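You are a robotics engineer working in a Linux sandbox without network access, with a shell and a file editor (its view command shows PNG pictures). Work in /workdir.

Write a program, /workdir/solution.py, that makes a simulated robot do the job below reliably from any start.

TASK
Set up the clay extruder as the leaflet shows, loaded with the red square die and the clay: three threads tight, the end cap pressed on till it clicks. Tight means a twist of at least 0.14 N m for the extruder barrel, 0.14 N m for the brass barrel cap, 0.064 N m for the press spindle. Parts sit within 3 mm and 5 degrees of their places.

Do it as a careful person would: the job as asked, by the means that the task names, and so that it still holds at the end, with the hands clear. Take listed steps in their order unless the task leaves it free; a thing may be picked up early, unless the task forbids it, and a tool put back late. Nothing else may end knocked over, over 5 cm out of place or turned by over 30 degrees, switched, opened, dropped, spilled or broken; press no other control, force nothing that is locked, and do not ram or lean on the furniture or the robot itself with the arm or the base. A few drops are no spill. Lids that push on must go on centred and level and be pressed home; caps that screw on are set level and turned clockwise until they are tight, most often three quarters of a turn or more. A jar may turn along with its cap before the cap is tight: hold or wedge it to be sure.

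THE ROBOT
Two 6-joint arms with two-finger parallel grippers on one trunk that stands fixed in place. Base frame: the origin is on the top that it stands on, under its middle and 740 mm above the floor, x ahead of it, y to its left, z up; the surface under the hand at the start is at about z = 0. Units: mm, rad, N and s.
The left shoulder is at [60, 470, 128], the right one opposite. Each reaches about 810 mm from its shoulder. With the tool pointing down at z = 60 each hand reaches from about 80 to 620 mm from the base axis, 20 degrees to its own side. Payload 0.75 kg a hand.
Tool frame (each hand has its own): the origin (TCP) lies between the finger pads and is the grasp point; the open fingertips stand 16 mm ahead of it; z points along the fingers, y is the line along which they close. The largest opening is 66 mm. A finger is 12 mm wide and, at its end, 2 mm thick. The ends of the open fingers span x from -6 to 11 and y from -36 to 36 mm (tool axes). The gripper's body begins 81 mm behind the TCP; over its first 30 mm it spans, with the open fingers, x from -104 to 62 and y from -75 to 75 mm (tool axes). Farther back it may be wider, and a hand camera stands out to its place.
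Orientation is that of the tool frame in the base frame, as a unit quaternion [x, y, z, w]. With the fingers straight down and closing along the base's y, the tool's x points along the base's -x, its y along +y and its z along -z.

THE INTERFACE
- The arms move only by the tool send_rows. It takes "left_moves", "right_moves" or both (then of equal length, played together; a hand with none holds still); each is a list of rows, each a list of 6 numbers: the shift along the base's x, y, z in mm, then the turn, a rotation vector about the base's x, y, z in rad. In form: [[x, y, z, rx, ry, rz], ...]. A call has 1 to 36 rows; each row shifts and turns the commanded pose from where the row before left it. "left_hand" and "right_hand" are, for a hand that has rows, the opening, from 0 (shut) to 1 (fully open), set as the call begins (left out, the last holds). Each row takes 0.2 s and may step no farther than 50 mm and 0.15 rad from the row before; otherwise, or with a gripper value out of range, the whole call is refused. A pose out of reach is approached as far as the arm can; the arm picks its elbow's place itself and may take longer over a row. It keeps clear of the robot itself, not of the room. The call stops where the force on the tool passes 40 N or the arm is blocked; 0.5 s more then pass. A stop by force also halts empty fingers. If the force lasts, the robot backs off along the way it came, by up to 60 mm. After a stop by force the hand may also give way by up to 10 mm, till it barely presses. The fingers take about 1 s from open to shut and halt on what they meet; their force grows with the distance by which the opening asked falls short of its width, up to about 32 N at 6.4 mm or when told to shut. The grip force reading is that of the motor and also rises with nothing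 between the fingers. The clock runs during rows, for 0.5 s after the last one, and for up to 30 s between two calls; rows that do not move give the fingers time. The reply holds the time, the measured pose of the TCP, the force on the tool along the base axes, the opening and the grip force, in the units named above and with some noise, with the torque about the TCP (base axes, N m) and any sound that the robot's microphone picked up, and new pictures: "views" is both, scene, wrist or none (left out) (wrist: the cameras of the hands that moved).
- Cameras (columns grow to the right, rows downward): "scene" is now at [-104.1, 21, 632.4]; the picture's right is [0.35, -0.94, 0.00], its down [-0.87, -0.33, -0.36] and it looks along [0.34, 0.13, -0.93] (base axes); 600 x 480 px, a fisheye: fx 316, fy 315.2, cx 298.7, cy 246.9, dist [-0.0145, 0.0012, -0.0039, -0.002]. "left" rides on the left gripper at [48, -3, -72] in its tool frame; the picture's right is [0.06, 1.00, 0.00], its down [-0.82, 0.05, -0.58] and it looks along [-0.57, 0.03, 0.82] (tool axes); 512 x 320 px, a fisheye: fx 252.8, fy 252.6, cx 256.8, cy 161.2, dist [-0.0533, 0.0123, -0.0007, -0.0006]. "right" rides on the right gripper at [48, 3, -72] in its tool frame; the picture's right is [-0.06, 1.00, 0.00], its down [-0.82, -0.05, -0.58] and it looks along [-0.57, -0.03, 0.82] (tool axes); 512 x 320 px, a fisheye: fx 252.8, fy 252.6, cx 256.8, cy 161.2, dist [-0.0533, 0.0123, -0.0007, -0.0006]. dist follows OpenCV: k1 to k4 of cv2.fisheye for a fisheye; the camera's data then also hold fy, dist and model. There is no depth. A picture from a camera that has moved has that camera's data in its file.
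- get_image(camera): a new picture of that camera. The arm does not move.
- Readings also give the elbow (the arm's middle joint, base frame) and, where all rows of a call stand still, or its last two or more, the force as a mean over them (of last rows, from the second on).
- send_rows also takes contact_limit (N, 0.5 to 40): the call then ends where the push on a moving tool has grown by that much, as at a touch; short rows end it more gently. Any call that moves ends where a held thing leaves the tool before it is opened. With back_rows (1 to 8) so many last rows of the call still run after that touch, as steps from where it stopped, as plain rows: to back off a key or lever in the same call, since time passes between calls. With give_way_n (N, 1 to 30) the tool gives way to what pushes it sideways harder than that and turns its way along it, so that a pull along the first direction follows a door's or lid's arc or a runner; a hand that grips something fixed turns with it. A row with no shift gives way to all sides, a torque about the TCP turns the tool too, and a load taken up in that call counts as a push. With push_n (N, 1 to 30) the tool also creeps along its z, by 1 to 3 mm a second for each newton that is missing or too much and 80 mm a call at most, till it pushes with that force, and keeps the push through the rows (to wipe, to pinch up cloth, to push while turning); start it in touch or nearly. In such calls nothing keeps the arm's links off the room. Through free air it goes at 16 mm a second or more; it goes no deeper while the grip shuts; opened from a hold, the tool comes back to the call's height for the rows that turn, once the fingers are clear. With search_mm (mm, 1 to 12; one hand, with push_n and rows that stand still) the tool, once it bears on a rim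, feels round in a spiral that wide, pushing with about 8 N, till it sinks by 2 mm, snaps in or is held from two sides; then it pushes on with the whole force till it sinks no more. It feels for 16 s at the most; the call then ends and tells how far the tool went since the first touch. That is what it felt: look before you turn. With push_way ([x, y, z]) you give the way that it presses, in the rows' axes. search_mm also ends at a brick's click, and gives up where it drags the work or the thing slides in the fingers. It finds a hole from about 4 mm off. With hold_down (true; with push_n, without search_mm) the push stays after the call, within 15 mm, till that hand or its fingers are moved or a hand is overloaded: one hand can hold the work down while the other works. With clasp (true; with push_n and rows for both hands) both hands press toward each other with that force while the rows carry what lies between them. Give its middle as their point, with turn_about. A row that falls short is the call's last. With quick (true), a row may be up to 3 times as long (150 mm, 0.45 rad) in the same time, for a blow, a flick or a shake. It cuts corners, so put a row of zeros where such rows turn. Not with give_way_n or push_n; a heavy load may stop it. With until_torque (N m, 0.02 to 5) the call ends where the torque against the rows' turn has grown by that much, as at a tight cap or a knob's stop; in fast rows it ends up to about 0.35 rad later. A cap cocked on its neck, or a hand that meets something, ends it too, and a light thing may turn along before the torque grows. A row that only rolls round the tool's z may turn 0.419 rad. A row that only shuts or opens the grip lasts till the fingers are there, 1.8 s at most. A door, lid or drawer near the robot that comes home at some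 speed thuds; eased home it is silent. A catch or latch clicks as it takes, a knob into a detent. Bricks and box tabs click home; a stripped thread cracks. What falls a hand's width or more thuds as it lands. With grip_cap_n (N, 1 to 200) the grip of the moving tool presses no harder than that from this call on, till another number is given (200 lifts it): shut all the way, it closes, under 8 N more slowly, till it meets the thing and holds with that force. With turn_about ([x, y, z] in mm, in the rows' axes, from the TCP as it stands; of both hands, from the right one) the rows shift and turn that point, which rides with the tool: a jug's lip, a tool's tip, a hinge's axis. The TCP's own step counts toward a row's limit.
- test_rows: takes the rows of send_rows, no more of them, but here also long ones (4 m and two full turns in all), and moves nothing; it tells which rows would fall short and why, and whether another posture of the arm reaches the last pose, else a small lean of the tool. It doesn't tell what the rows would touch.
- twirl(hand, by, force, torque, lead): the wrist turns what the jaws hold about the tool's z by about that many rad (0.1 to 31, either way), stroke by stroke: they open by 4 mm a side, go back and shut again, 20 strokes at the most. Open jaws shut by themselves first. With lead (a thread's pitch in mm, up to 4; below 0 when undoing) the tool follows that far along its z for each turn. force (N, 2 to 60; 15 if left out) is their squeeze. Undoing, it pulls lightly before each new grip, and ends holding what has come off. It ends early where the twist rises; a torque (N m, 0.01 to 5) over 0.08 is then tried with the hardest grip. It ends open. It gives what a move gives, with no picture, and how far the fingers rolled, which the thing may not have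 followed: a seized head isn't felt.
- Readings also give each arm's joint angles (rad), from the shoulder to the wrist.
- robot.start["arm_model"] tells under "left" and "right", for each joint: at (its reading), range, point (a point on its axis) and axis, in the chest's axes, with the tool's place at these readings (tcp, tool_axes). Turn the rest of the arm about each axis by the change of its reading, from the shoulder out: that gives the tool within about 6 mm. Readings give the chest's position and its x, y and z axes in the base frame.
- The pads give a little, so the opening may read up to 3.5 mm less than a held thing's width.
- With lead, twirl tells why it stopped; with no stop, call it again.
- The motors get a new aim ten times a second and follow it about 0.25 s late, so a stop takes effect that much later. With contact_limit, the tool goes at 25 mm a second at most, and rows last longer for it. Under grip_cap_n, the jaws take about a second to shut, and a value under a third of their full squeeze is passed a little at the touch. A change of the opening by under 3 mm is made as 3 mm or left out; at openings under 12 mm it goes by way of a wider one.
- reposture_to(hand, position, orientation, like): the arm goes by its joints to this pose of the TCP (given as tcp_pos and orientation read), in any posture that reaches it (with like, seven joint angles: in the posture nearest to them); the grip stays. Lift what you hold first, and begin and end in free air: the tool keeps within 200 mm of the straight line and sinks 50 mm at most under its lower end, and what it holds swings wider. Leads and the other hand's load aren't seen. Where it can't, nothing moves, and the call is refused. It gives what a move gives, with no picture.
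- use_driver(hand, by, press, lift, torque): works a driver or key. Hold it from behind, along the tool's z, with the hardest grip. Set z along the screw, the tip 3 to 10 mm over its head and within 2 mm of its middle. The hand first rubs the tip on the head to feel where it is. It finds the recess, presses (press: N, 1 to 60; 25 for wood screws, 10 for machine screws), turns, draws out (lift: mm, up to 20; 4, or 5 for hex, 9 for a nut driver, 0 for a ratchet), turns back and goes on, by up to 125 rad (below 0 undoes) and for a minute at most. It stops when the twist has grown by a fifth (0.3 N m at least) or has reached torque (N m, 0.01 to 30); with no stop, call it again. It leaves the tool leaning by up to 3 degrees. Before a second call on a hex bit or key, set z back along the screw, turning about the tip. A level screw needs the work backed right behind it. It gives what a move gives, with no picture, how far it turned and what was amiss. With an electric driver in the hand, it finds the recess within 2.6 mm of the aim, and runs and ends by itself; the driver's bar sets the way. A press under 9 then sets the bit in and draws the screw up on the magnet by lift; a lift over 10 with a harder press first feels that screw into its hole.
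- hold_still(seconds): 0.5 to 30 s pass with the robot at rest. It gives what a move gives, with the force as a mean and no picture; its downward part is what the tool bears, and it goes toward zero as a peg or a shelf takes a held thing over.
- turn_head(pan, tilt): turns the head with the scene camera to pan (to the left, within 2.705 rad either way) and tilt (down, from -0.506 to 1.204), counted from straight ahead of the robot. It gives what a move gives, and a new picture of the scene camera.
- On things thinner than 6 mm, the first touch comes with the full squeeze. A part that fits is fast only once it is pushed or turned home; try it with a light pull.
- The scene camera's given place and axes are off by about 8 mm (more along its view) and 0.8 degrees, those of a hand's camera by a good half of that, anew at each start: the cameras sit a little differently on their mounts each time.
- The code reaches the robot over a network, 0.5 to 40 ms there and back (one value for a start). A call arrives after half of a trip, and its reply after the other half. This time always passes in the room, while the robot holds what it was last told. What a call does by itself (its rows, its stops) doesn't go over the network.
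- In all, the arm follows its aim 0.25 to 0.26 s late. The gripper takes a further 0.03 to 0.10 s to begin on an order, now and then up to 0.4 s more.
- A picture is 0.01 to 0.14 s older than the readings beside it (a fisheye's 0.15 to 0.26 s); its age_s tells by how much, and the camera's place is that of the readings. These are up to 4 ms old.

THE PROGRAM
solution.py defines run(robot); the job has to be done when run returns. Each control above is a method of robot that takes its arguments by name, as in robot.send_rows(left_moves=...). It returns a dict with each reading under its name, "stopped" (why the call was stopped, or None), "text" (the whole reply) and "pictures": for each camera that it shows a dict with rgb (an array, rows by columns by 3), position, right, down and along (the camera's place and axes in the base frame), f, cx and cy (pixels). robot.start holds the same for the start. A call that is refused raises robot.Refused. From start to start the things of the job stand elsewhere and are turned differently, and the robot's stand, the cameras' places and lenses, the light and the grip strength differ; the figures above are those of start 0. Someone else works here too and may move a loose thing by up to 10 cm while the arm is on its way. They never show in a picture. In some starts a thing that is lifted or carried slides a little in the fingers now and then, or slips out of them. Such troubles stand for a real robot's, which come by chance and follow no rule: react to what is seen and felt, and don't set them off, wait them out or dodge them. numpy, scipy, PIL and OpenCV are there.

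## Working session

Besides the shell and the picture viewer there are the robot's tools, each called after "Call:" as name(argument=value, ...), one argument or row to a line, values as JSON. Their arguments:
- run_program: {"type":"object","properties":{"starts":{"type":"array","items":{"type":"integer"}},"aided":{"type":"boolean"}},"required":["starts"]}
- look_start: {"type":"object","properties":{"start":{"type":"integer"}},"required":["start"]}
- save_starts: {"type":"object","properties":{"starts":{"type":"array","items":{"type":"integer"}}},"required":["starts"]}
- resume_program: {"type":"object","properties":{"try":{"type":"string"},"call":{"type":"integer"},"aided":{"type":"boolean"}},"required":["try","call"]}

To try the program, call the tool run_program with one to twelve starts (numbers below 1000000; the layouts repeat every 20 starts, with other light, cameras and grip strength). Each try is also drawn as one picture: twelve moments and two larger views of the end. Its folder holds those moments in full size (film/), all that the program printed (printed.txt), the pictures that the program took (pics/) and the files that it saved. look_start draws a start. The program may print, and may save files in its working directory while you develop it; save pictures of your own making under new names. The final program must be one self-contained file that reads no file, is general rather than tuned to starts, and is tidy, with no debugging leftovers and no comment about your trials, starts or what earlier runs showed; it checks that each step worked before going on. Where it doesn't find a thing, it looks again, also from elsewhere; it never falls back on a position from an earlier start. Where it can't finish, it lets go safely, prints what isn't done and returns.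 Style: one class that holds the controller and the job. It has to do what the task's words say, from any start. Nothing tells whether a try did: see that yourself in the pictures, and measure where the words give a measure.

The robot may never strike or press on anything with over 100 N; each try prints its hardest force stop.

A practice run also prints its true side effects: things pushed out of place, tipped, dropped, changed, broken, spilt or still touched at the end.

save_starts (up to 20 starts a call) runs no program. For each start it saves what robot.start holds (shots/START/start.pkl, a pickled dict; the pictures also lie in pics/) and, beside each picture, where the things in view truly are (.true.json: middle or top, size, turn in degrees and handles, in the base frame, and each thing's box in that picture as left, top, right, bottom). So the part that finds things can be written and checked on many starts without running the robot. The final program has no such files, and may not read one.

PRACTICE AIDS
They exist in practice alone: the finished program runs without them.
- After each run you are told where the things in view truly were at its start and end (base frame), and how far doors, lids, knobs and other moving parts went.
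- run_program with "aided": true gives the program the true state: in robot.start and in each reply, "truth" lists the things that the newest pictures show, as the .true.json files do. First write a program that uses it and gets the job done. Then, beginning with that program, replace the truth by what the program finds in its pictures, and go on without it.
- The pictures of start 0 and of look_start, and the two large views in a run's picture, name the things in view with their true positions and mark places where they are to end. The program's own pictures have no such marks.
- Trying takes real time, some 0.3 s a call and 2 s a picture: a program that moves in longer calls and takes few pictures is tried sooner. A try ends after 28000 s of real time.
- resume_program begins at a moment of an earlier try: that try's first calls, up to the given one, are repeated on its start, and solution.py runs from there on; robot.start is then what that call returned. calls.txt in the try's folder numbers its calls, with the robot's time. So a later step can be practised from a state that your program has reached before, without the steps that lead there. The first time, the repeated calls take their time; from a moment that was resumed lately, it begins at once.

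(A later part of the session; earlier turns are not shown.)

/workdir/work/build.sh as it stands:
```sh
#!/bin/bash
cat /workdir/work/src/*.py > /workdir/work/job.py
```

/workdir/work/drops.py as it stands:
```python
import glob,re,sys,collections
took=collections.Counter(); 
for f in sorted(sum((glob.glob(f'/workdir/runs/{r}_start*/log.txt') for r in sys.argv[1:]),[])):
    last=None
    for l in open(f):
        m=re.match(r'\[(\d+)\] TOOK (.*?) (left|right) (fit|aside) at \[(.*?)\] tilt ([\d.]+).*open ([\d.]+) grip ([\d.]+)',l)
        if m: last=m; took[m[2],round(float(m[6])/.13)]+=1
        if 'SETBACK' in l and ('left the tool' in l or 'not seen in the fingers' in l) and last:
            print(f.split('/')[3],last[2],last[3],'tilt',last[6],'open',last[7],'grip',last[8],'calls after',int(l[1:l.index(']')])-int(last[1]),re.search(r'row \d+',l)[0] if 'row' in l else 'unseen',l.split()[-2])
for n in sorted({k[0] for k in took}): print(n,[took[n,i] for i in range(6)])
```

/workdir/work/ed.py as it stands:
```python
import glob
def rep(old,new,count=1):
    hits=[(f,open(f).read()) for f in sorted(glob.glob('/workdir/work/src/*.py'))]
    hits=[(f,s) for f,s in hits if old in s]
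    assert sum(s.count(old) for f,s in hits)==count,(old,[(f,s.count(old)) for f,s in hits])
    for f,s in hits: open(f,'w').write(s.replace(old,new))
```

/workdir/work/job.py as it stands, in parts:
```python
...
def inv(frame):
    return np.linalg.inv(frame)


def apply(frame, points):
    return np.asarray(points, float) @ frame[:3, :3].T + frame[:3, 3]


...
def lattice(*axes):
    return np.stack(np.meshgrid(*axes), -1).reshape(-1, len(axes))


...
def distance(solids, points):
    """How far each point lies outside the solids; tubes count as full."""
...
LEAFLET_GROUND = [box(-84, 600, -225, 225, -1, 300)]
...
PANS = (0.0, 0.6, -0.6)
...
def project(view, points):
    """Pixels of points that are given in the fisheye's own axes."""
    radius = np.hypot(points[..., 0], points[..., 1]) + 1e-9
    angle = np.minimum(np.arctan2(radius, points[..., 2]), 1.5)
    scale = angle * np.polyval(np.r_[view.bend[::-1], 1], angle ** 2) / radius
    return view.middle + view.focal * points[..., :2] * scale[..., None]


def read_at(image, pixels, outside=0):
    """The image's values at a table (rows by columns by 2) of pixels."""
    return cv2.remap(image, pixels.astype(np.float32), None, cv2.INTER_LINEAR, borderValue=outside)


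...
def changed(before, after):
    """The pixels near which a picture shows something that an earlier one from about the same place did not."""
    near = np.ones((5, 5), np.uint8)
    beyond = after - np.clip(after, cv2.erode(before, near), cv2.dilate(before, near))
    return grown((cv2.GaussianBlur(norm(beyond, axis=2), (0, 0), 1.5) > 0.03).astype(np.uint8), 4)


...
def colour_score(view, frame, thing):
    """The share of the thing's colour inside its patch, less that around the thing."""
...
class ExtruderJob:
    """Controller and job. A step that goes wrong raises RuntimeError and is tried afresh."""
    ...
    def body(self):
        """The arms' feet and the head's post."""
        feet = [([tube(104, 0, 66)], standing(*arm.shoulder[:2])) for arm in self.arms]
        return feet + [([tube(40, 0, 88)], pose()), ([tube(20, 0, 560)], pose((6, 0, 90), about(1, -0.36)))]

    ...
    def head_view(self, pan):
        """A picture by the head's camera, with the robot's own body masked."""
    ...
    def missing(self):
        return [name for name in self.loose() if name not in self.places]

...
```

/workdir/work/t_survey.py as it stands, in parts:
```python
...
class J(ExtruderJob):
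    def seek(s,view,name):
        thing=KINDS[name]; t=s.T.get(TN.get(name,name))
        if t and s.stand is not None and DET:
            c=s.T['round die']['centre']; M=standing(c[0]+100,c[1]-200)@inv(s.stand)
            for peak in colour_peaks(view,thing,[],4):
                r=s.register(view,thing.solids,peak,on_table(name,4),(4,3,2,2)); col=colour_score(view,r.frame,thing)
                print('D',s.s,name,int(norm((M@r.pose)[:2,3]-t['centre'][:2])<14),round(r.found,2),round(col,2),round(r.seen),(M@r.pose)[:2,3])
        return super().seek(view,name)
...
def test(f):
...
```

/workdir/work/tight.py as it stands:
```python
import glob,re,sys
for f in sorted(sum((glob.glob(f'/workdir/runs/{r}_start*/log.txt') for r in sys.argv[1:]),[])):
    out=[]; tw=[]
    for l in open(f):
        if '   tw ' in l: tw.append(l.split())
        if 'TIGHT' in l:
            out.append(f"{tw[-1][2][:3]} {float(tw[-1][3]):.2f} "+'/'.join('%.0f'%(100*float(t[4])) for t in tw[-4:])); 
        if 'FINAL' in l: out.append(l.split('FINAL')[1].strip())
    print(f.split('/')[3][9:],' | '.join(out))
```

Call:
run_program(
  starts=[140,141,142,143,144,145,146,147,148,149,150,151],
  aided=true,
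)

```text
start 140: the program ran to its end; ended at 1123 s after 596 calls; force stops 0; side effects: none; picture: runs/037_start140/film.png
truly, at the start (base frame, mm): catch tray middle [354.0, 218.0, 9.0], turned -155.0 degrees; square die middle [488.0, 328.0, 9.0], turned -71.0 degrees; terracotta clay roll middle [33.0, 147.0, 25.0], turned 127.0 degrees; piston middle [124.0, 51.0, 16.0], turned -53.0 degrees; hand wheel middle [221.0, -119.0, 7.0], turned -129.0 degrees; extruder barrel middle [344.0, 399.0, 44.0], turned 6.0 degrees; brass barrel cap middle [275.0, 95.0, 18.0], turned 75.0 degrees; press spindle middle [322.0, -168.0, 51.0], turned -82.0 degrees; end cap middle [205.0, -241.0, 8.0], turned 87.0 degrees; spindle block middle [322.0, -168.0, 16.0], turned -82.0 degrees; round die middle [250.0, 180.0, 9.0], turned -90.0 degrees; triangle die middle [250.0, 320.0, 9.0], turned -90.0 degrees; leaflet middle [610.0, 28.0, 133.0], turned -93.0 degrees
truly, at the end (base frame, mm): catch tray middle [320.0, -20.0, 17.0], turned -90.0 degrees; piston middle [350.0, -20.0, 144.0], turned -74.0 degrees; hand wheel middle [350.0, -20.0, 235.0], turned -116.0 degrees; extruder barrel middle [350.0, -20.0, 104.0], turned -16.0 degrees; brass barrel cap middle [350.0, -20.0, 157.0], turned 117.0 degrees; press spindle middle [350.0, -20.0, 207.0], turned -51.0 degrees; end cap middle [350.0, -20.0, 250.0], turned 98.0 degrees; triangle die middle [250.0, 320.0, 9.0], turned -90.0 degrees; round die middle [250.0, 180.0, 9.0], turned -90.0 degrees; spindle block middle [321.0, -168.0, 16.0], turned -82.0 degrees
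The extruder is set up.

start 141: the program ran to its end; ended at 1077 s after 570 calls; force stops 0; side effects: none; picture: runs/037_start141/film.png
truly, at the start (base frame, mm): catch tray middle [144.0, 117.0, 9.0], turned 73.0 degrees; square die middle [208.0, -134.0, 9.0], turned -69.0 degrees; terracotta clay roll middle [415.0, 202.0, 25.0], turned -61.0 degrees; piston middle [442.0, 137.0, 16.0], turned 45.0 degrees; hand wheel middle [484.0, -289.0, 7.0], turned 161.0 degrees; extruder barrel middle [341.0, 272.0, 44.0], turned 76.0 degrees; brass barrel cap middle [147.0, -333.0, 18.0], turned 125.0 degrees; press spindle middle [445.0, -102.0, 51.0], turned -84.0 degrees; end cap middle [126.0, -131.0, 8.0], turned -121.0 degrees; round die middle [250.0, 180.0, 9.0], turned -90.0 degrees; spindle block middle [445.0, -102.0, 16.0], turned -84.0 degrees; leaflet middle [626.0, 91.0, 133.0], turned -91.0 degrees; triangle die middle [250.0, 320.0, 9.0], turned -90.0 degrees
truly, at the end (base frame, mm): catch tray middle [320.0, -21.0, 17.0], turned 91.0 degrees; piston middle [350.0, -19.0, 144.0], turned 31.0 degrees; hand wheel middle [350.0, -19.0, 235.0], turned -156.0 degrees; extruder barrel middle [350.0, -20.0, 104.0], turned 78.0 degrees; brass barrel cap middle [350.0, -20.0, 157.0], turned 168.0 degrees; press spindle middle [350.0, -20.0, 207.0], turned -33.0 degrees; end cap middle [350.0, -20.0, 250.0], turned -127.0 degrees; triangle die middle [250.0, 320.0, 9.0], turned -90.0 degrees; round die middle [250.0, 180.0, 9.0], turned -90.0 degrees; spindle block middle [444.0, -102.0, 16.0], turned -84.0 degrees
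The extruder is set up.

start 142: the program ran to its end; ended at 1162 s after 588 calls; force stops 0; side effects: none; picture: runs/037_start142/film.png
truly, at the start (base frame, mm): catch tray middle [206.0, -172.0, 9.0], turned -8.0 degrees; square die middle [271.0, 28.0, 9.0], turned 152.0 degrees; terracotta clay roll middle [454.0, 225.0, 25.0], turned 162.0 degrees; piston middle [68.0, -163.0, 16.0], turned -148.0 degrees; hand wheel middle [336.0, -472.0, 7.0], turned 95.0 degrees; extruder barrel middle [322.0, 112.0, 44.0], turned -39.0 degrees; brass barrel cap middle [343.0, -271.0, 18.0], turned 112.0 degrees; press spindle middle [308.0, -177.0, 51.0], turned -67.0 degrees; end cap middle [482.0, -386.0, 8.0], turned -137.0 degrees; spindle block middle [308.0, -177.0, 16.0], turned -67.0 degrees; triangle die middle [250.0, 270.0, 9.0], turned -90.0 degrees; celadon glaze jar middle [710.0, 430.0, 43.0], turned -110.0 degrees
truly, at the end (base frame, mm): catch tray middle [320.0, -69.0, 17.0], turned -90.0 degrees; terracotta clay roll middle [350.0, -70.0, 103.0], turned 132.0 degrees; piston middle [350.0, -70.0, 144.0], turned 177.0 degrees; hand wheel middle [350.0, -70.0, 235.0], turned 116.0 degrees; extruder barrel middle [350.0, -70.0, 104.0], turned 16.0 degrees; brass barrel cap middle [350.0, -70.0, 157.0], turned -150.0 degrees; press spindle middle [350.0, -70.0, 207.0], turned -6.0 degrees; end cap middle [350.0, -70.0, 250.0], turned -111.0 degrees; triangle die middle [250.0, 270.0, 9.0], turned -90.0 degrees; spindle block middle [307.0, -178.0, 16.0], turned -67.0 degrees; round die middle [250.0, 130.0, 9.0], turned -90.0 degrees
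The extruder is set up.

start 143: the program ran to its end; ended at 1570 s after 806 calls; force stops 0; side effects: none; picture: runs/037_start143/film.png
truly, at the start (base frame, mm): catch tray middle [188.0, 175.0, 9.0], turned 18.0 degrees; square die middle [391.0, 212.0, 9.0], turned -61.0 degrees; terracotta clay roll middle [454.0, 61.0, 25.0], turned 78.0 degrees; piston middle [169.0, -59.0, 16.0], turned 50.0 degrees; hand wheel middle [490.0, -275.0, 7.0], turned -99.0 degrees; extruder barrel middle [455.0, 408.0, 44.0], turned 38.0 degrees; brass barrel cap middle [141.0, -322.0, 18.0], turned -40.0 degrees; press spindle middle [400.0, -35.0, 51.0], turned -120.0 degrees; end cap middle [436.0, -165.0, 8.0], turned -2.0 degrees; spindle block middle [400.0, -35.0, 16.0], turned -120.0 degrees; round die middle [250.0, 280.0, 9.0], turned -90.0 degrees; leaflet middle [639.0, 128.0, 133.0], turned -88.0 degrees
truly, at the end (base frame, mm): catch tray middle [320.0, 80.0, 17.0], turned 90.0 degrees; hand wheel middle [350.0, 80.0, 235.0], turned -22.0 degrees; extruder barrel middle [350.0, 80.0, 104.0], turned 19.0 degrees; brass barrel cap middle [350.0, 80.0, 157.0], turned 55.0 degrees; press spindle middle [350.0, 80.0, 207.0], turned -80.0 degrees; end cap middle [350.0, 80.0, 250.0], turned 49.0 degrees; triangle die middle [250.0, 420.0, 9.0], turned -90.0 degrees; round die middle [250.0, 280.0, 9.0], turned -90.0 degrees
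The extruder is set up.

start 144: the program ran to its end; ended at 1137 s after 613 calls; force stops 0; side effects: none; picture: runs/037_start144/film.png
truly, at the start (base frame, mm): catch tray middle [285.0, 173.0, 9.0], turned 17.0 degrees; square die middle [377.0, 194.0, 9.0], turned -54.0 degrees; terracotta clay roll middle [459.0, 300.0, 25.0], turned 59.0 degrees; piston middle [407.0, 96.0, 16.0], turned 14.0 degrees; hand wheel middle [350.0, -329.0, 7.0], turned -8.0 degrees; extruder barrel middle [43.0, 106.0, 44.0], turned 166.0 degrees; brass barrel cap middle [134.0, -65.0, 18.0], turned 89.0 degrees; press spindle middle [250.0, -147.0, 51.0], turned -109.0 degrees; end cap middle [114.0, -291.0, 8.0], turned 61.0 degrees; round die middle [200.0, 180.0, 9.0], turned -90.0 degrees; leaflet middle [608.0, 5.0, 133.0], turned -88.0 degrees; spindle block middle [250.0, -147.0, 16.0], turned -109.0 degrees; triangle die middle [200.0, 320.0, 9.0], turned -90.0 degrees
truly, at the end (base frame, mm): catch tray middle [270.0, -20.0, 17.0], turned 90.0 degrees; hand wheel middle [300.0, -20.0, 235.0], turned 53.0 degrees; extruder barrel middle [300.0, -20.0, 104.0], turned -155.0 degrees; brass barrel cap middle [300.0, -20.0, 157.0], turned 138.0 degrees; press spindle middle [300.0, -20.0, 207.0], turned -68.0 degrees; end cap middle [300.0, -20.0, 250.0], turned 74.0 degrees; triangle die middle [200.0, 320.0, 9.0], turned -90.0 degrees; round die middle [200.0, 180.0, 9.0], turned -90.0 degrees; spindle block middle [249.0, -148.0, 16.0], turned -109.0 degrees; celadon glaze jar middle [660.0, 480.0, 43.0], turned -110.0 degrees
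The extruder is set up.

start 145: the program ran to its end; ended at 1416 s after 786 calls; force stops 0; side effects: none; picture: runs/037_start145/film.png
truly, at the start (base frame, mm): catch tray middle [397.0, 241.0, 9.0], turned -27.0 degrees; square die middle [171.0, -46.0, 9.0], turned 99.0 degrees; terracotta clay roll middle [341.0, 54.0, 25.0], turned 77.0 degrees; piston middle [233.0, -316.0, 16.0], turned 40.0 degrees; hand wheel middle [274.0, -409.0, 7.0], turned -162.0 degrees; extruder barrel middle [442.0, -84.0, 44.0], turned 119.0 degrees; brass barrel cap middle [156.0, -170.0, 18.0], turned -123.0 degrees; press spindle middle [337.0, -193.0, 51.0], turned -64.0 degrees; end cap middle [456.0, 47.0, 8.0], turned -168.0 degrees; spindle block middle [337.0, -193.0, 16.0], turned -64.0 degrees; round die middle [250.0, 130.0, 9.0], turned -90.0 degrees; leaflet middle [626.0, 39.0, 133.0], turned -99.0 degrees; triangle die middle [250.0, 270.0, 9.0], turned -90.0 degrees
truly, at the end (base frame, mm): catch tray middle [320.0, -71.0, 17.0], turned 90.0 degrees; hand wheel middle [350.0, -70.0, 235.0], turned -125.0 degrees; extruder barrel middle [350.0, -70.0, 104.0], turned -123.0 degrees; brass barrel cap middle [350.0, -70.0, 157.0], turned -61.0 degrees; press spindle middle [350.0, -70.0, 207.0], turned -7.0 degrees; end cap middle [350.0, -70.0, 250.0], turned 129.0 degrees; triangle die middle [250.0, 270.0, 9.0], turned -90.0 degrees; spindle block middle [337.0, -193.0, 16.0], turned -64.0 degrees; round die middle [250.0, 130.0, 9.0], turned -90.0 degrees; celadon glaze jar middle [710.0, 430.0, 43.0], turned -110.0 degrees
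The extruder is set up.

start 146: the program ran to its end; ended at 1045 s after 541 calls; force stops 0; side effects: none; picture: runs/037_start146/film.png
truly, at the start (base frame, mm): catch tray middle [339.0, 213.0, 9.0], turned 167.0 degrees; square die middle [193.0, 384.0, 9.0], turned 63.0 degrees; terracotta clay roll middle [237.0, 296.0, 25.0], turned -158.0 degrees; piston middle [95.0, -214.0, 16.0], turned -163.0 degrees; hand wheel middle [199.0, -371.0, 7.0], turned 172.0 degrees; extruder barrel middle [400.0, 18.0, 44.0], turned -86.0 degrees; brass barrel cap middle [235.0, 105.0, 18.0], turned -162.0 degrees; press spindle middle [237.0, -160.0, 51.0], turned -93.0 degrees; end cap middle [230.0, -242.0, 8.0], turned -150.0 degrees; spindle block middle [237.0, -160.0, 16.0], turned -93.0 degrees; leaflet middle [554.0, 16.0, 133.0], turned -92.0 degrees; round die middle [150.0, 180.0, 9.0], turned -90.0 degrees; triangle die middle [150.0, 320.0, 9.0], turned -90.0 degrees
truly, at the end (base frame, mm): catch tray middle [220.0, -21.0, 17.0], turned -90.0 degrees; hand wheel middle [250.0, -19.0, 235.0], turned -144.0 degrees; extruder barrel middle [250.0, -20.0, 104.0], turned -14.0 degrees; brass barrel cap middle [250.0, -20.0, 157.0], turned -140.0 degrees; press spindle middle [250.0, -20.0, 207.0], turned -25.0 degrees; end cap middle [250.0, -20.0, 250.0], turned -135.0 degrees; triangle die middle [150.0, 320.0, 9.0], turned -90.0 degrees; spindle block middle [237.0, -161.0, 16.0], turned -93.0 degrees; round die middle [150.0, 180.0, 9.0], turned -90.0 degrees; celadon glaze jar middle [610.0, 480.0, 43.0], turned -110.0 degrees
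The extruder is set up.

start 147: the program ran to its end; ended at 1079 s after 568 calls; force stops 0; side effects: none; picture: runs/037_start147/film.png
truly, at the start (base frame, mm): catch tray middle [174.0, 62.0, 9.0], turned -178.0 degrees; square die middle [403.0, 356.0, 9.0], turned 36.0 degrees; terracotta clay roll middle [397.0, 125.0, 25.0], turned -157.0 degrees; piston middle [186.0, -129.0, 16.0], turned -165.0 degrees; hand wheel middle [456.0, -395.0, 7.0], turned 28.0 degrees; extruder barrel middle [314.0, 100.0, 44.0], turned -104.0 degrees; brass barrel cap middle [59.0, -165.0, 18.0], turned -163.0 degrees; press spindle middle [396.0, -166.0, 51.0], turned -88.0 degrees; end cap middle [288.0, -199.0, 8.0], turned -21.0 degrees; round die middle [250.0, 180.0, 9.0], turned -90.0 degrees; spindle block middle [396.0, -166.0, 16.0], turned -88.0 degrees; leaflet middle [584.0, -104.0, 133.0], turned -86.0 degrees; triangle die middle [250.0, 320.0, 9.0], turned -90.0 degrees
truly, at the end (base frame, mm): catch tray middle [320.0, -20.0, 17.0], turned -90.0 degrees; terracotta clay roll middle [350.0, -20.0, 103.0], turned -172.0 degrees; piston middle [350.0, -20.0, 144.0], turned 180.0 degrees; hand wheel middle [350.0, -20.0, 235.0], turned 75.0 degrees; extruder barrel middle [350.0, -20.0, 104.0], turned -88.0 degrees; brass barrel cap middle [350.0, -20.0, 157.0], turned -160.0 degrees; press spindle middle [350.0, -20.0, 207.0], turned -46.0 degrees; end cap middle [350.0, -20.0, 250.0], turned -25.0 degrees; triangle die middle [250.0, 320.0, 9.0], turned -90.0 degrees; round die middle [250.0, 180.0, 9.0], turned -90.0 degrees; spindle block middle [395.0, -167.0, 16.0], turned -88.0 degrees; leaflet middle [584.0,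 -104.0, 133.0], turned -86.0 degrees
The extruder is set up.

start 148: the program ran to its end; ended at 1035 s after 530 calls; force stops 0; side effects: none; picture: runs/037_start148/film.png
truly, at the start (base frame, mm): catch tray middle [271.0, 225.0, 9.0], turned -16.0 degrees; square die middle [112.0, 350.0, 9.0], turned -125.0 degrees; terracotta clay roll middle [34.0, 114.0, 25.0], turned -25.0 degrees; piston middle [107.0, 203.0, 16.0], turned -167.0 degrees; hand wheel middle [117.0, -265.0, 7.0], turned 73.0 degrees; extruder barrel middle [308.0, 449.0, 44.0], turned -176.0 degrees; brass barrel cap middle [347.0, -136.0, 18.0], turned 127.0 degrees; press spindle middle [231.0, -104.0, 51.0], turned -90.0 degrees; end cap middle [51.0, -104.0, 8.0], turned -13.0 degrees; spindle block middle [231.0, -104.0, 16.0], turned -90.0 degrees; leaflet middle [526.0, 95.0, 133.0], turned -86.0 degrees; round die middle [150.0, 280.0, 9.0], turned -90.0 degrees; triangle die middle [150.0, 420.0, 9.0], turned -90.0 degrees
truly, at the end (base frame, mm): catch tray middle [220.0, 80.0, 17.0], turned 90.0 degrees; hand wheel middle [250.0, 80.0, 235.0], turned -19.0 degrees; extruder barrel middle [250.0, 80.0, 104.0], turned -180.0 degrees; brass barrel cap middle [250.0, 80.0, 157.0], turned -173.0 degrees; press spindle middle [250.0, 80.0, 207.0], turned -21.0 degrees; end cap middle [250.0, 80.0, 250.0], turned 28.0 degrees; triangle die middle [150.0, 420.0, 9.0], turned -90.0 degrees; round die middle [150.0, 280.0, 9.0], turned -90.0 degrees; spindle block middle [231.0, -102.0, 16.0], turned -90.0 degrees; leaflet middle [526.0, 95.0, 133.0], turned -86.0 degrees; celadon glaze jar middle [610.0, 580.0, 43.0], turned -110.0 degrees
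The extruder is set up.

start 149: the program ran to its end; ended at 1217 s after 635 calls; force stops 0; side effects: none; picture: runs/037_start149/film.png
truly, at the start (base frame, mm): catch tray middle [359.0, 196.0, 9.0], turned -113.0 degrees; square die middle [255.0, 424.0, 9.0], turned 168.0 degrees; terracotta clay roll middle [114.0, 295.0, 25.0], turned 95.0 degrees; piston middle [136.0, 184.0, 16.0], turned 70.0 degrees; hand wheel middle [335.0, -240.0, 7.0], turned 127.0 degrees; extruder barrel middle [405.0, -74.0, 44.0], turned 157.0 degrees; brass barrel cap middle [112.0, 46.0, 18.0], turned 95.0 degrees; press spindle middle [237.0, -155.0, 51.0], turned -110.0 degrees; end cap middle [232.0, -228.0, 8.0], turned -55.0 degrees; spindle block middle [237.0, -155.0, 16.0], turned -110.0 degrees; round die middle [200.0, 230.0, 9.0], turned -90.0 degrees; leaflet middle [577.0, -66.0, 133.0], turned -93.0 degrees; triangle die middle [200.0, 370.0, 9.0], turned -90.0 degrees
truly, at the end (base frame, mm): catch tray middle [270.0, 30.0, 17.0], turned -90.0 degrees; hand wheel middle [300.0, 30.0, 235.0], turned -130.0 degrees; extruder barrel middle [300.0, 30.0, 104.0], turned -144.0 degrees; brass barrel cap middle [300.0, 30.0, 157.0], turned -173.0 degrees; press spindle middle [300.0, 30.0, 207.0], turned -69.0 degrees; end cap middle [300.0, 30.0, 250.0], turned -67.0 degrees; triangle die middle [200.0, 370.0, 9.0], turned -90.0 degrees; round die middle [200.0, 230.0, 9.0], turned -90.0 degrees; spindle block middle [236.0, -155.0, 16.0], turned -111.0 degrees; celadon glaze jar middle [660.0, 530.0, 43.0], turned -110.0 degrees
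The extruder is set up.

start 150: the program ran to its end; ended at 1088 s after 569 calls; force stops 0; side effects: none; picture: runs/037_start150/film.png
truly, at the start (base frame, mm): catch tray middle [433.0, -43.0, 9.0], turned 164.0 degrees; square die middle [160.0, 245.0, 9.0], turned -97.0 degrees; terracotta clay roll middle [437.0, 242.0, 25.0], turned 41.0 degrees; piston middle [452.0, 116.0, 16.0], turned 172.0 degrees; hand wheel middle [118.0, -123.0, 7.0], turned 128.0 degrees; extruder barrel middle [298.0, 159.0, 44.0], turned -73.0 degrees; brass barrel cap middle [415.0, -298.0, 18.0], turned 70.0 degrees; press spindle middle [290.0, -155.0, 51.0], turned -77.0 degrees; end cap middle [167.0, -21.0, 8.0], turned -100.0 degrees; spindle block middle [290.0, -155.0, 16.0], turned -77.0 degrees; round die middle [250.0, 230.0, 9.0], turned -90.0 degrees; triangle die middle [250.0, 370.0, 9.0], turned -90.0 degrees; leaflet middle [662.0, 25.0, 133.0], turned -89.0 degrees
truly, at the end (base frame, mm): catch tray middle [319.0, 29.0, 17.0], turned 90.0 degrees; hand wheel middle [350.0, 30.0, 235.0], turned 157.0 degrees; extruder barrel middle [350.0, 30.0, 104.0], turned -7.0 degrees; brass barrel cap middle [350.0, 30.0, 157.0], turned 126.0 degrees; press spindle middle [350.0, 30.0, 207.0], turned -22.0 degrees; end cap middle [350.0, 30.0, 250.0], turned -105.0 degrees; triangle die middle [250.0, 370.0, 9.0], turned -90.0 degrees; round die middle [250.0, 230.0, 9.0], turned -90.0 degrees; spindle block middle [290.0, -154.0, 16.0], turned -77.0 degrees
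The extruder is set up.

start 151: the program ran to its end; ended at 1106 s after 563 calls; force stops 0; side effects: none; picture: runs/037_start151/film.png
truly, at the start (base frame, mm): catch tray middle [353.0, 241.0, 9.0], turned 28.0 degrees; square die middle [-24.0, 240.0, 9.0], turned 99.0 degrees; terracotta clay roll middle [246.0, 207.0, 25.0], turned 28.0 degrees; piston middle [104.0, -8.0, 16.0], turned -1.0 degrees; hand wheel middle [253.0, -281.0, 7.0], turned 177.0 degrees; extruder barrel middle [363.0, 75.0, 44.0], turned 175.0 degrees; brass barrel cap middle [97.0, -231.0, 18.0], turned -121.0 degrees; press spindle middle [302.0, -98.0, 51.0], turned -102.0 degrees; end cap middle [278.0, -12.0, 8.0], turned 173.0 degrees; spindle block middle [302.0, -98.0, 16.0], turned -102.0 degrees; leaflet middle [530.0, 61.0, 133.0], turned -88.0 degrees; round die middle [150.0, 280.0, 9.0], turned -90.0 degrees; triangle die middle [150.0, 420.0, 9.0], turned -90.0 degrees
truly, at the end (base frame, mm): catch tray middle [220.0, 79.0, 17.0], turned 90.0 degrees; hand wheel middle [250.0, 80.0, 235.0], turned -96.0 degrees; extruder barrel middle [250.0, 80.0, 104.0], turned -124.0 degrees; brass barrel cap middle [250.0, 80.0, 157.0], turned -39.0 degrees; press spindle middle [250.0, 80.0, 207.0], turned -35.0 degrees; end cap middle [250.0, 80.0, 250.0], turned 171.0 degrees; triangle die middle [150.0, 420.0, 9.0], turned -90.0 degrees; round die middle [150.0, 280.0, 9.0], turned -90.0 degrees; spindle block middle [301.0, -96.0, 16.0], turned -102.0 degrees; celadon glaze jar middle [610.0, 580.0, 43.0], turned -110.0 degrees; leaflet middle [530.0, 61.0, 133.0], turned -88.0 degrees
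The extruder is set up.
```

```bash
cd /workdir/work; N=10 ./sb 037; python3 tight.py 037; python3 drops.py 037 | grep row
```

```text
== 140
== 141
== 142
[508] the end cap does not go in < adv deliver install
(+1 repeats)
== 143
[113] the barrel is not where it was < adv pick take examine
[128] the barrel cannot be gripped where it stands < adv pick take choose
[155] the barrel is not where it seemed to be < adv identify identify
[529] the spindle does not go in < adv deliver install
[637] (right hand): the held thing left the tool < adv set_aside carry hover travel glide
(+4 repeats)
== 144
[60] (left hand): the held thing left the tool < adv set_aside carry hover travel glide
[251] the clay is not where it was < adv pick take examine
== 145
[328] (right hand): the held thing left the tool < adv deliver bring carry hover travel glide
== 146
[100] the die does not go in < adv deliver install
== 147
[399] the spindle does not go in < adv deliver install
== 148
== 149
[603] the end cap does not go in < adv deliver install
== 150
== 151
[508] the left arm has no free way < adv pick take hover travel
140 bar 2.99 23/28/30/34 | cap 3.03 21/28/28/27 | spi 4.00 19/15/10/26 | die 69 yaw -89 tilt 0 age 596
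141 bar 3.02 22/26/29/50 | cap 3.05 20/26/25/27 | spi 4.05 14/11/19/32 | die 69 yaw -91 tilt 0 age 570
142 bar 3.00 24/23/29/42 | cap 3.02 24/27/26/63 | spi 4.01 16/13/12/35 | die 69 yaw -180 tilt 0 age 545
143 bar 3.05 22/21/23/40 | cap 3.05 21/25/25/43 | spi 4.06 7/13/26/37 | die 69 yaw -87 tilt 0 age 643
144 bar 3.03 23/26/33/42 | cap 3.02 8/27/26/38 | spi 4.01 13/16/22/47 | die 69 yaw -91 tilt 0 age 295
145 bar 3.03 22/29/28/56 | cap 3.03 21/26/30/40 | spi 4.06 21/8/21/37 | die 69 yaw 89 tilt 0 age 780
146 bar 3.08 10/25/26/43 | cap 3.14 21/26/26/27 | spi 4.08 14/19/23/19 | die 69 yaw 90 tilt 0 age 541
147 bar 3.03 22/27/28/29 | cap 3.03 28/24/33/28 | spi 3.96 19/18/17/36 | die 69 yaw 0 tilt 0 age 568
148 bar 3.05 24/26/25/42 | cap 3.07 25/25/26/40 | spi 4.02 13/13/15/26 | die 69 yaw -91 tilt 0 age 530
149 bar 3.04 34/17/6/55 | cap 3.12 17/23/27/38 | spi 4.02 15/19/23/24 | die 69 yaw 90 tilt 0 age 635
150 bar 3.04 28/28/10/47 | cap 2.98 22/26/25/55 | spi 4.01 13/20/18/39 | die 69 yaw -90 tilt 0 age 569
151 bar 3.07 7/26/24/43 | cap 3.04 25/28/28/32 | spi 4.09 9/17/26/21 | die 69 yaw -180 tilt 0 age 512
037_start143 wheel right tilt 0.01 open 55.2 grip 25.5 calls after 2 row 6 travel
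037_start143 wheel right tilt 0.00 open 55.2 grip 25.0 calls after 2 row 7 travel
037_start144 cap left tilt 0.00 open 31.4 grip 32.9 calls after 2 row 8 travel
037_start145 barrel right tilt 0.13 open 45.1 grip 32.9 calls after 3 row 5 travel
```

```bash
cd /workdir/work; P="SETBACK|UPSET|EXAM|TOOK|LOWER|SLID" W=150 ./sm 037 143 | sed -E 's/array//g' | awk -F'[][]' '$2>100' | grep -v "LOWER.*True" | head -50
```

```text
[113] SETBACK the barrel is not where it was < adv pick take take examine
[124] UPSET barrel None truth ([450.0, 496.0, 44.0], 39.0, 0, [0.0, 88.0])
[128] EXAM barrel [555.3 310.5 26.7] 92 -87 truth ([450.0, 496.0, 44.0], 39.0, 0, [0.0, 88.0])
[128] SETBACK the barrel cannot be gripped where it stands < adv pick take take choose
[139] UPSET barrel None truth ([450.0, 496.0, 44.0], 39.0, 0, [0.0, 88.0])
[155] SETBACK the barrel is not where it seemed to be < adv identify identify
[166] UPSET barrel None truth ([450.0, 496.0, 44.0], 39.0, 0, [0.0, 88.0])
[178] SETBACK the barrel is not where it seemed to be < adv identify identify
[188] UPSET barrel None truth ([450.0, 496.0, 44.0], 39.0, 0, [0.0, 88.0])
[200] SETBACK the barrel is not where it seemed to be < adv identify identify
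[210] UPSET barrel None truth ([450.0, 496.0, 44.0], 39.0, 0, [0.0, 88.0])
[227] SETBACK the barrel is not where it seemed to be < adv identify identify
[235] UPSET barrel (([444.6, 517. , 44. ]), 0, 0) truth ([450.0, 496.0, 44.0], 39.0, 0, [0.0, 88.0])
[237] EXAM barrel [454.8 513.9 44. ] 0 0 truth ([450.0, 496.0, 44.0], 39.0, 0, [0.0, 88.0])
[257] TOOK barrel left fit at [455.1 513.3 0. ] tilt 0.01 open 45.3 grip 31.4 ([451.0, 496.0, 44.0], 40.0, 0, [0.0, 88.0])
[339] TOOK clay left fit at [461.2 78.4 0. ] tilt 0.13 open 34.4 grip 7.5 ([454.0, 61.0, 25.0], 78.0, 0, [0.0, 50.0])
[367] TOOK piston left fit at [175.2 -42.4 -0. ] tilt 0.00 open 12.4 grip 31.8 ([168.0, -59.0, 16.0], 50.0, 0, [0.0, 32.0])
[399] TOOK cap right aside at [ 148.3 -306.9 -0. ] tilt 0.26 open 31.3 grip 32.0 ([141.0, -322.0, 18.0], -40.0, 0, [0.0, 36.0])
[402] SLID cap [-0.4 -0.7 -2.5] [-1.8 0.9 -0.1] ([131.0, -15.0, 50.0], -30.0, 2, [31.0, 69.0])
[426] TOOK cap left fit at [140.4 -1.3 -0. ] tilt 0.00 open 30.7 grip 31.9 ([133.0, -18.0, 18.0], -30.0, 0, [0.0, 36.0])
[430] SLID cap [ 0. -0.3 -5. ] [-0.7 -0.2 -0. ] ([353.0, 80.0, 196.0], 70.0, 1, [178.0, 215.0])
[516] TOOK spindle left fit at [408.3 -16.3 6. ] tilt 0.39 open 20.5 grip 32.4 ([401.0, -34.0, 51.0], -120.0, 1, [6.0, 95.0])
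[529] LOWER spindle False 5 [ 2.7 -0. 175.7] lean 0 open 20.5 grip 32.1 ([353.0, 80.0, 220.0], -81.0, 0, [175.0, 264.0])
[529] SETBACK the spindle does not go in < adv deliver install
[635] TOOK wheel right aside at [ 497.1 -258.8 0. ] tilt 0.01 open 55.2 grip 25.5 ([490.0, -276.0, 7.0], -99.0, 0, [0.0, 14.0])
[637] SETBACK the right arm was stopped: stopped in row 6 (right hand): the held thing left the tool
[645] UPSET wheel (([ 478.4, -225.7, 7. ]), 0, -2) truth ([467.0, -241.0, 7.0], -94.0, 0, [0.0, 14.0])
[662] TOOK wheel right aside at [ 474.3 -224.7 -0. ] tilt 0.00 open 55.2 grip 25.0 ([468.0, -241.0, 7.0], -94.0, 0, [0.0, 14.0])
[664] SETBACK the right arm was stopped: stopped in row 7 (right hand): the held thing left the tool
[672] UPSET wheel (([ 427.2, -173.3, 7. ]), 0, -12) truth ([417.0, -189.0, 7.0], -107.0, 0, [0.0, 14.0])
[684] TOOK wheel right aside at [ 422.9 -173. 0. ] tilt 0.00 open 55.2 grip 24.7 ([417.0, -189.0, 7.0], -107.0, 0, [0.0, 14.0])
[709] TOOK wheel left fit at [119.4 60.2 0. ] tilt 0.26 open 55.2 grip 25.2 ([113.0, 44.0, 7.0], -45.0, 0, [0.0, 14.0])
[713] SLID wheel [-0.8 0.7 -2.6] [3.1 3.3 0.4] ([350.0, 80.0, 297.0], -22.0, 4, [286.0, 307.0])
[740] TOOK end cap right aside at [ 459.2 -140.7 0. ] tilt 0.01 open 18.9 grip 24.6 ([454.0, -156.0, 8.0], 0.0, 0, [0.0, 15.0])
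[743] SLID end cap [0.2 0.2 2.4] [-0.4 -0.3 0.2] ([173.0, -14.0, 46.0], 30.0, 0, [38.0, 53.0])
[767] TOOK end cap left fit at [179.6 2.8 -0. ] tilt 0.27 open 18.6 grip 25.6 ([173.0, -14.0, 8.0], 29.0, 0, [0.0, 15.0])
[787] SLID end cap [0.4 1.4 0.3] [ 6.4 -1.9 0.1] ([350.0, 79.0, 251.0], 49.0, 4, [243.0, 260.0])
```

```bash
cd /workdir/work; for s in 037_start142 037_start149 036_start127; do echo == $s; grep -E "SETBACK|LOWER end|TOOK end|SLID end|GRIP end|INSPECT end|SOUND" ../runs/$s/log.txt | sed -E 's/ F\[[^]]*\] T\[[^]]*\]//; s/ +/ /g; s/ stand .*//' | awk -F'[][]' '$2>470' | cut -c1-150 | tail -${N:-22} | grep -v "GRIP.*at \[.* [0-9]\{2\}\.[0-9]*\]$"; done | head -60
```

```text
== 037_start142
[508] LOWER end cap False 10 [ -2.3 -2.8 247.4] lean 10 open 18.0 grip 24.8 ([351.0, -69.0, 251.0], -110.0, 10, [242.0, 261.0])
[508] SETBACK the end cap does not go in < advance advance deliver install
[513] GRIP end cap est-true [-3.4 -5.7 2.6] lean 11.9 true 10 at [ 0.4 0.5 257. ]
[515] GRIP end cap est-true [-3. -5.5 2.3] lean 1.4 true 1 at [ -0.2 2.2 291.6]
[517] GRIP end cap est-true [-3.6 -4.9 1.6] lean 1.7 true 1 at [ 0.1 -1.6 258.9]
[521] GRIP end cap est-true [-3.7 -5.3 1.8] lean 0.4 true 2 at [ 0. 1.2 257. ]
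[530] LOWER end cap False 9 [ 1.2 -1.9 252.6] lean 1 open 18.0 grip 25.3 ([353.0, -69.0, 258.0], -110.0, 2, [251.0, 266.0])
[530] SETBACK the end cap does not go in < advance advance deliver install
[536] SLID end cap [-0.5 -0.1 0. ] [-0.7 2.3 0. ] ([183.0, 67.0, 50.0], -90.0, 3, [42.0, 58.0])
[536] GRIP end cap est-true [-3.9 -4.9 3.7] lean 2.4 true 3 at [-169.4 134.2 46. ]
[541] LOWER end cap True 1 [-168.2 135.4 2.8] lean 1 open 18.0 grip 24.9 ([185.0, 68.0, 8.0], -90.0, 0, [0.0, 15.0])
[560] TOOK end cap right fit at [181.8 66.1 0. ] tilt 0.26 open 18.8 grip 25.8 ([185.0, 69.0, 8.0], -90.0, 0, [0.0, 15.0])
[564] GRIP end cap est-true [-1.4 -3. -0.7] lean 0.2 true 0 at [ 2.3 2.5 294.6]
[566] GRIP end cap est-true [-1.8 -2.6 -1.4] lean 2.2 true 1 at [ -0.2 -2.4 255.8]
[570] GRIP end cap est-true [-1.1 -2.7 -0.8] lean 0.6 true 3 at [ 0.7 0.8 257.5]
[575] GRIP end cap est-true [-1.6 -1.8 -0.4] lean 0.2 true 2 at [ 0.2 -0.3 242.8]
[575] LOWER end cap True 5 [ 0.2 -0.3 242.8] lean 0 open 18.8 grip 25.2 ([350.0, -71.0, 251.0], -111.0, 2, [244.0, 259.0])
[577] SOUND heard: snap snap
[583] INSPECT end cap [ 0.1 -0.1 -0.2] [ 0.2 0.1 -0.2] truth ([350.0, -70.0, 250.0], -111.0, 0, [243.0, 258.0])
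== 037_start149
[586] TOOK end cap right fit at [ 242.3 -229. 0. ] tilt 0.40 open 18.8 grip 27.2 ([232.0, -228.0, 8.0], -56.0, 0, [0.0, 15.0])
[590] GRIP end cap est-true [ 9.3 -1. 0.1] lean 0.1 true 0 at [ -0.5 2. 273.3]
[592] GRIP end cap est-true [ 9.1 -1.4 -0.1] lean 0.7 true 1 at [ -0.8 0.6 256.2]
[593] GRIP end cap est-true [ 9.2 -1.4 0. ] lean 0.8 true 1 at [ -0.7 0.5 256.3]
[603] LOWER end cap False 10 [ -0.7 -0.4 249.5] lean 1 open 18.8 grip 26.4 ([299.0, 30.0, 257.0], -65.0, 1, [250.0, 265.0])
[603] SETBACK the end cap does not go in < advance advance deliver install
[608] GRIP end cap est-true [ 9.5 -1.3 0.1] lean 1.4 true 2 at [ -1.2 1.8 259.3]
[610] GRIP end cap est-true [ 9. -1.4 0.2] lean 0.1 true 0 at [ -0.8 2.6 279.4]
[612] GRIP end cap est-true [ 9.9 -1.2 0.3] lean 0.9 true 0 at [ 1.1 -1.3 256.5]
[613] GRIP end cap est-true [ 9.7 -1.2 -0.5] lean 0.9 true 0 at [ 0.9 -1.3 256.7]
[622] GRIP end cap est-true [ 8.9 -0.5 0.2] lean 0.3 true 1 at [ -0.9 -0.5 243.5]
[622] LOWER end cap True 8 [ -0.9 -0.5 243.5] lean 0 open 18.8 grip 26.9 ([300.0, 30.0, 251.0], -66.0, 1, [244.0, 259.0])
[624] SOUND heard: snap snap
[630] INSPECT end cap [-0.1 -0.2 -0.3] [ 0.6 -0.3 0.6] truth ([300.0, 30.0, 250.0], -67.0, 0, [243.0, 258.0])
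== 036_start127
[639] TOOK end cap right fit at [ 308. -197.5 -0. ] tilt 0.39 open 18.7 grip 25.2 ([289.0, -199.0, 8.0], -21.0, 0, [0.0, 15.0])
[641] GRIP end cap est-true [19. 1.3 0.7] lean 0.1 true 0 at [ -59.9 -179.6 24. ]
[643] GRIP end cap est-true [17.2 2.1 0.7] lean 0.4 true 1 at [ 0.7 -0.7 293.9]
[645] GRIP end cap est-true [17.7 2.6 -0.1] lean 1.5 true 1 at [ -1.9 -3.3 258.2]
[647] GRIP end cap est-true [18.4 2.4 0.1] lean 0.1 true 1 at [ 1. 0.6 256.4]
[655] LOWER end cap False 8 [ -0.7 -0.3 249.4] lean 0 open 18.7 grip 24.8 ([350.0, -19.0, 257.0], -27.0, 1, [249.0, 264.0])
[655] SETBACK the end cap does not go in < advance advance deliver install
[660] GRIP end cap est-true [18.8 1.8 0.6] lean 0.9 true 2 at [ -0.6 3.2 259.9]
[662] GRIP end cap est-true [17.7 2.4 1.4] lean 0.3 true 1 at [ 1.3 2.6 294.6]
[664] GRIP end cap est-true [17.8 1.8 0.7] lean 0.8 true 1 at [ -1.8 -2. 261. ]
[667] GRIP end cap est-true [18.1 2.1 -0.1] lean 0.7 true 1 at [ -1.4 0.4 258.2]
[672] GRIP end cap est-true [18.9 2. 0.7] lean 0.1 true 1 at [ -0.6 -0.7 243.9]
[672] LOWER end cap True 5 [ -0.6 -0.7 243.9] lean 0 open 18.7 grip 24.7 ([350.0, -20.0, 251.0], -21.0, 1, [244.0, 259.0])
[674] SOUND heard: snap snap
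[680] INSPECT end cap [-0.5 0.1 -0.1] [ 0.2 -0.7 -0.5] truth ([350.0, -20.0, 250.0], -20.0, 0, [243.0, 258.0])
```

```bash
cd /workdir/work; cat > e9.py <<'E'
from ed import rep
rep('''table=None, fresh=1)''','''table=None)''')
rep('''    """How well each pixel has the thing's colour, from 0 to 1. What has fallen was not there at first."""''',
'''    """How well each pixel has the thing's colour, from 0 to 1."""''')
rep('''(view.mask == 0) * (view.fresh if thing.fallen else 1) / (1''','''(view.mask == 0) / (1''')
rep('''        view.fresh = changed(self.first_tones.setdefault(pan, view.tones), view.tones)
''','')
rep('''        for pan in PANS:
            view = self.head_view(pan)
''','''        for pan in (0.0, 0.6, -0.6):
            view = self.head_view(pan)
            if not pan:
                self.overviews[1:] = [view]
''')
rep('''            if not self.missing() and len(self.first_tones) == len(PANS):''','''            if not self.missing():''')
rep("PANS = (0.0, 0.6, -0.6)\n","")
rep("        self.first_tones = {}\n","        self.overviews = []\n")
rep('''def colour_peaks(view, thing, barred, count):
    """Poses on the table where the thing's footprint best covers its colour, clear of some barred solids."""''',
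'''def colour_peaks(view, thing, possible, count):
    """Poses on the table where the thing's footprint best covers its colour; possible tells where it may be."""''')
rep('''    best, which = np.max(scores, 0), np.argmax(scores, 0)
    for solids, where in barred:
        best[distance(solids, apply(inv(where), ground)) < 16] = 0
''','''    best, which = np.max(scores, 0) * possible(thing, ground), np.argmax(scores, 0)
''')
rep('''colour_peaks(view, thing, self.body() + [(LEAFLET_GROUND, self.leaflet)], 4)''','''colour_peaks(view, thing, self.possible, 4)''')
rep('''    def distrust(self, name, where):''','''    def possible(self, thing, points):
        """Tells at which points a thing may be. None has fallen where the head sees what it saw at first."""
        barred = self.body() + [(LEAFLET_GROUND, self.leaflet)]
        fine = np.min([distance(solids, apply(inv(where), points)) for solids, where in barred], 0) > 16
        if thing.fallen:
            first, last = self.overviews[0], self.overviews[-1]
            pixels = project(last, apply(inv(last.camera(self.head.state)), points))
            fine &= read_at(changed(first.tones, last.tones) | last.mask, pixels, 1) > 0
        return fine

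    def distrust(self, name, where):''')
rep('''        """Looks for missing things with the hands' cameras, first where the extruder hides the table from the head."""
''','''        """Looks for missing things with the hands' cameras: where they were, behind the extruder, and all over."""
        before = [self.first_places[name][:3, 3] for name in self.missing() if name in self.first_places]
''')
rep("for target in [behind, *lattice(","for target in [*before, behind, *lattice(")
E
python3 e9.py; ./build.sh; sed -i 's/colour_peaks(view,thing,\[\],4)/colour_peaks(view,thing,s.possible,4)/' t_survey.py; export OMP_NUM_THREADS=1 OPENBLAS_NUM_THREADS=1; (python3 t_survey.py 0 > r0.txt 2>&1 &); python3 t_survey.py 1 > r1.txt 2>&1; sleep 8; cat r0.txt r1.txt | grep -v "missing \[\] bad {}" | cut -c1-200; cat r0.txt r1.txt | wc -l; cat r0.txt r1.txt | awk '{print $2}' | sort -n | tail -1
```

```text
32 9s pans 3 missing ['triangle die'] bad {} max 5 leaf [ 6.1 -3.6]
13 9s pans 1 missing [] bad {'clay': array([412.6, 468.8])} max 6 leaf [-5.8 -5.2]
31 10s pans 2 missing [] bad {'triangle die': array([  81.1, -250.8])} max 3 leaf [1.6 1.2]
18
11s
```

```bash
cd /workdir/work; export OMP_NUM_THREADS=1; cat > t_one.py <<'E'
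import sys; sys.argv=['x','0']
from t_survey import *
f=[x for x in F if 'start31/' in x][0]; print(f)
class K(J):
    def seek(s,view,name):
        w=ExtruderJob.seek(s,view,name)
        if name in('triangle die','cap'):
            print(name,None if w is None else w[:2,3])
            if w is not None:
                fr=inv(view.camera(view.eye.state))@w; px=project(view,fr[:3,3]).astype(int); print(px,colour_score(view,fr,KINDS[name]))
                im=(np.exp(view.tones[...,0])[...,None]*np.exp(np.dstack([view.tones[...,2],0*view.tones[...,0],view.tones[...,1]]))-20).clip(0,255).astype(np.uint8); im[view.mask>0]//=2
                cv2.circle(im,tuple(px.tolist()),1,(255,0,255)); cv2.imwrite('a.png',cv2.resize(im[px[1]-50:px[1]+50,px[0]-70:px[0]+70],None,fx=4,fy=4))
        return w
import t_survey; t_survey.J=K; test(f)
E
python3 t_one.py
```

```text
/workdir/runs/025_start31/heads.pkl
cap [  87. -219.]
[398 272] 0.81377065
triangle die None
triangle die [  71.5 -238. ]
[450 355] 0.30402216
31 9s pans 2 missing [] bad {'triangle die': array([  81.1, -250.8])} max 3 leaf [1.6 1.2]
```

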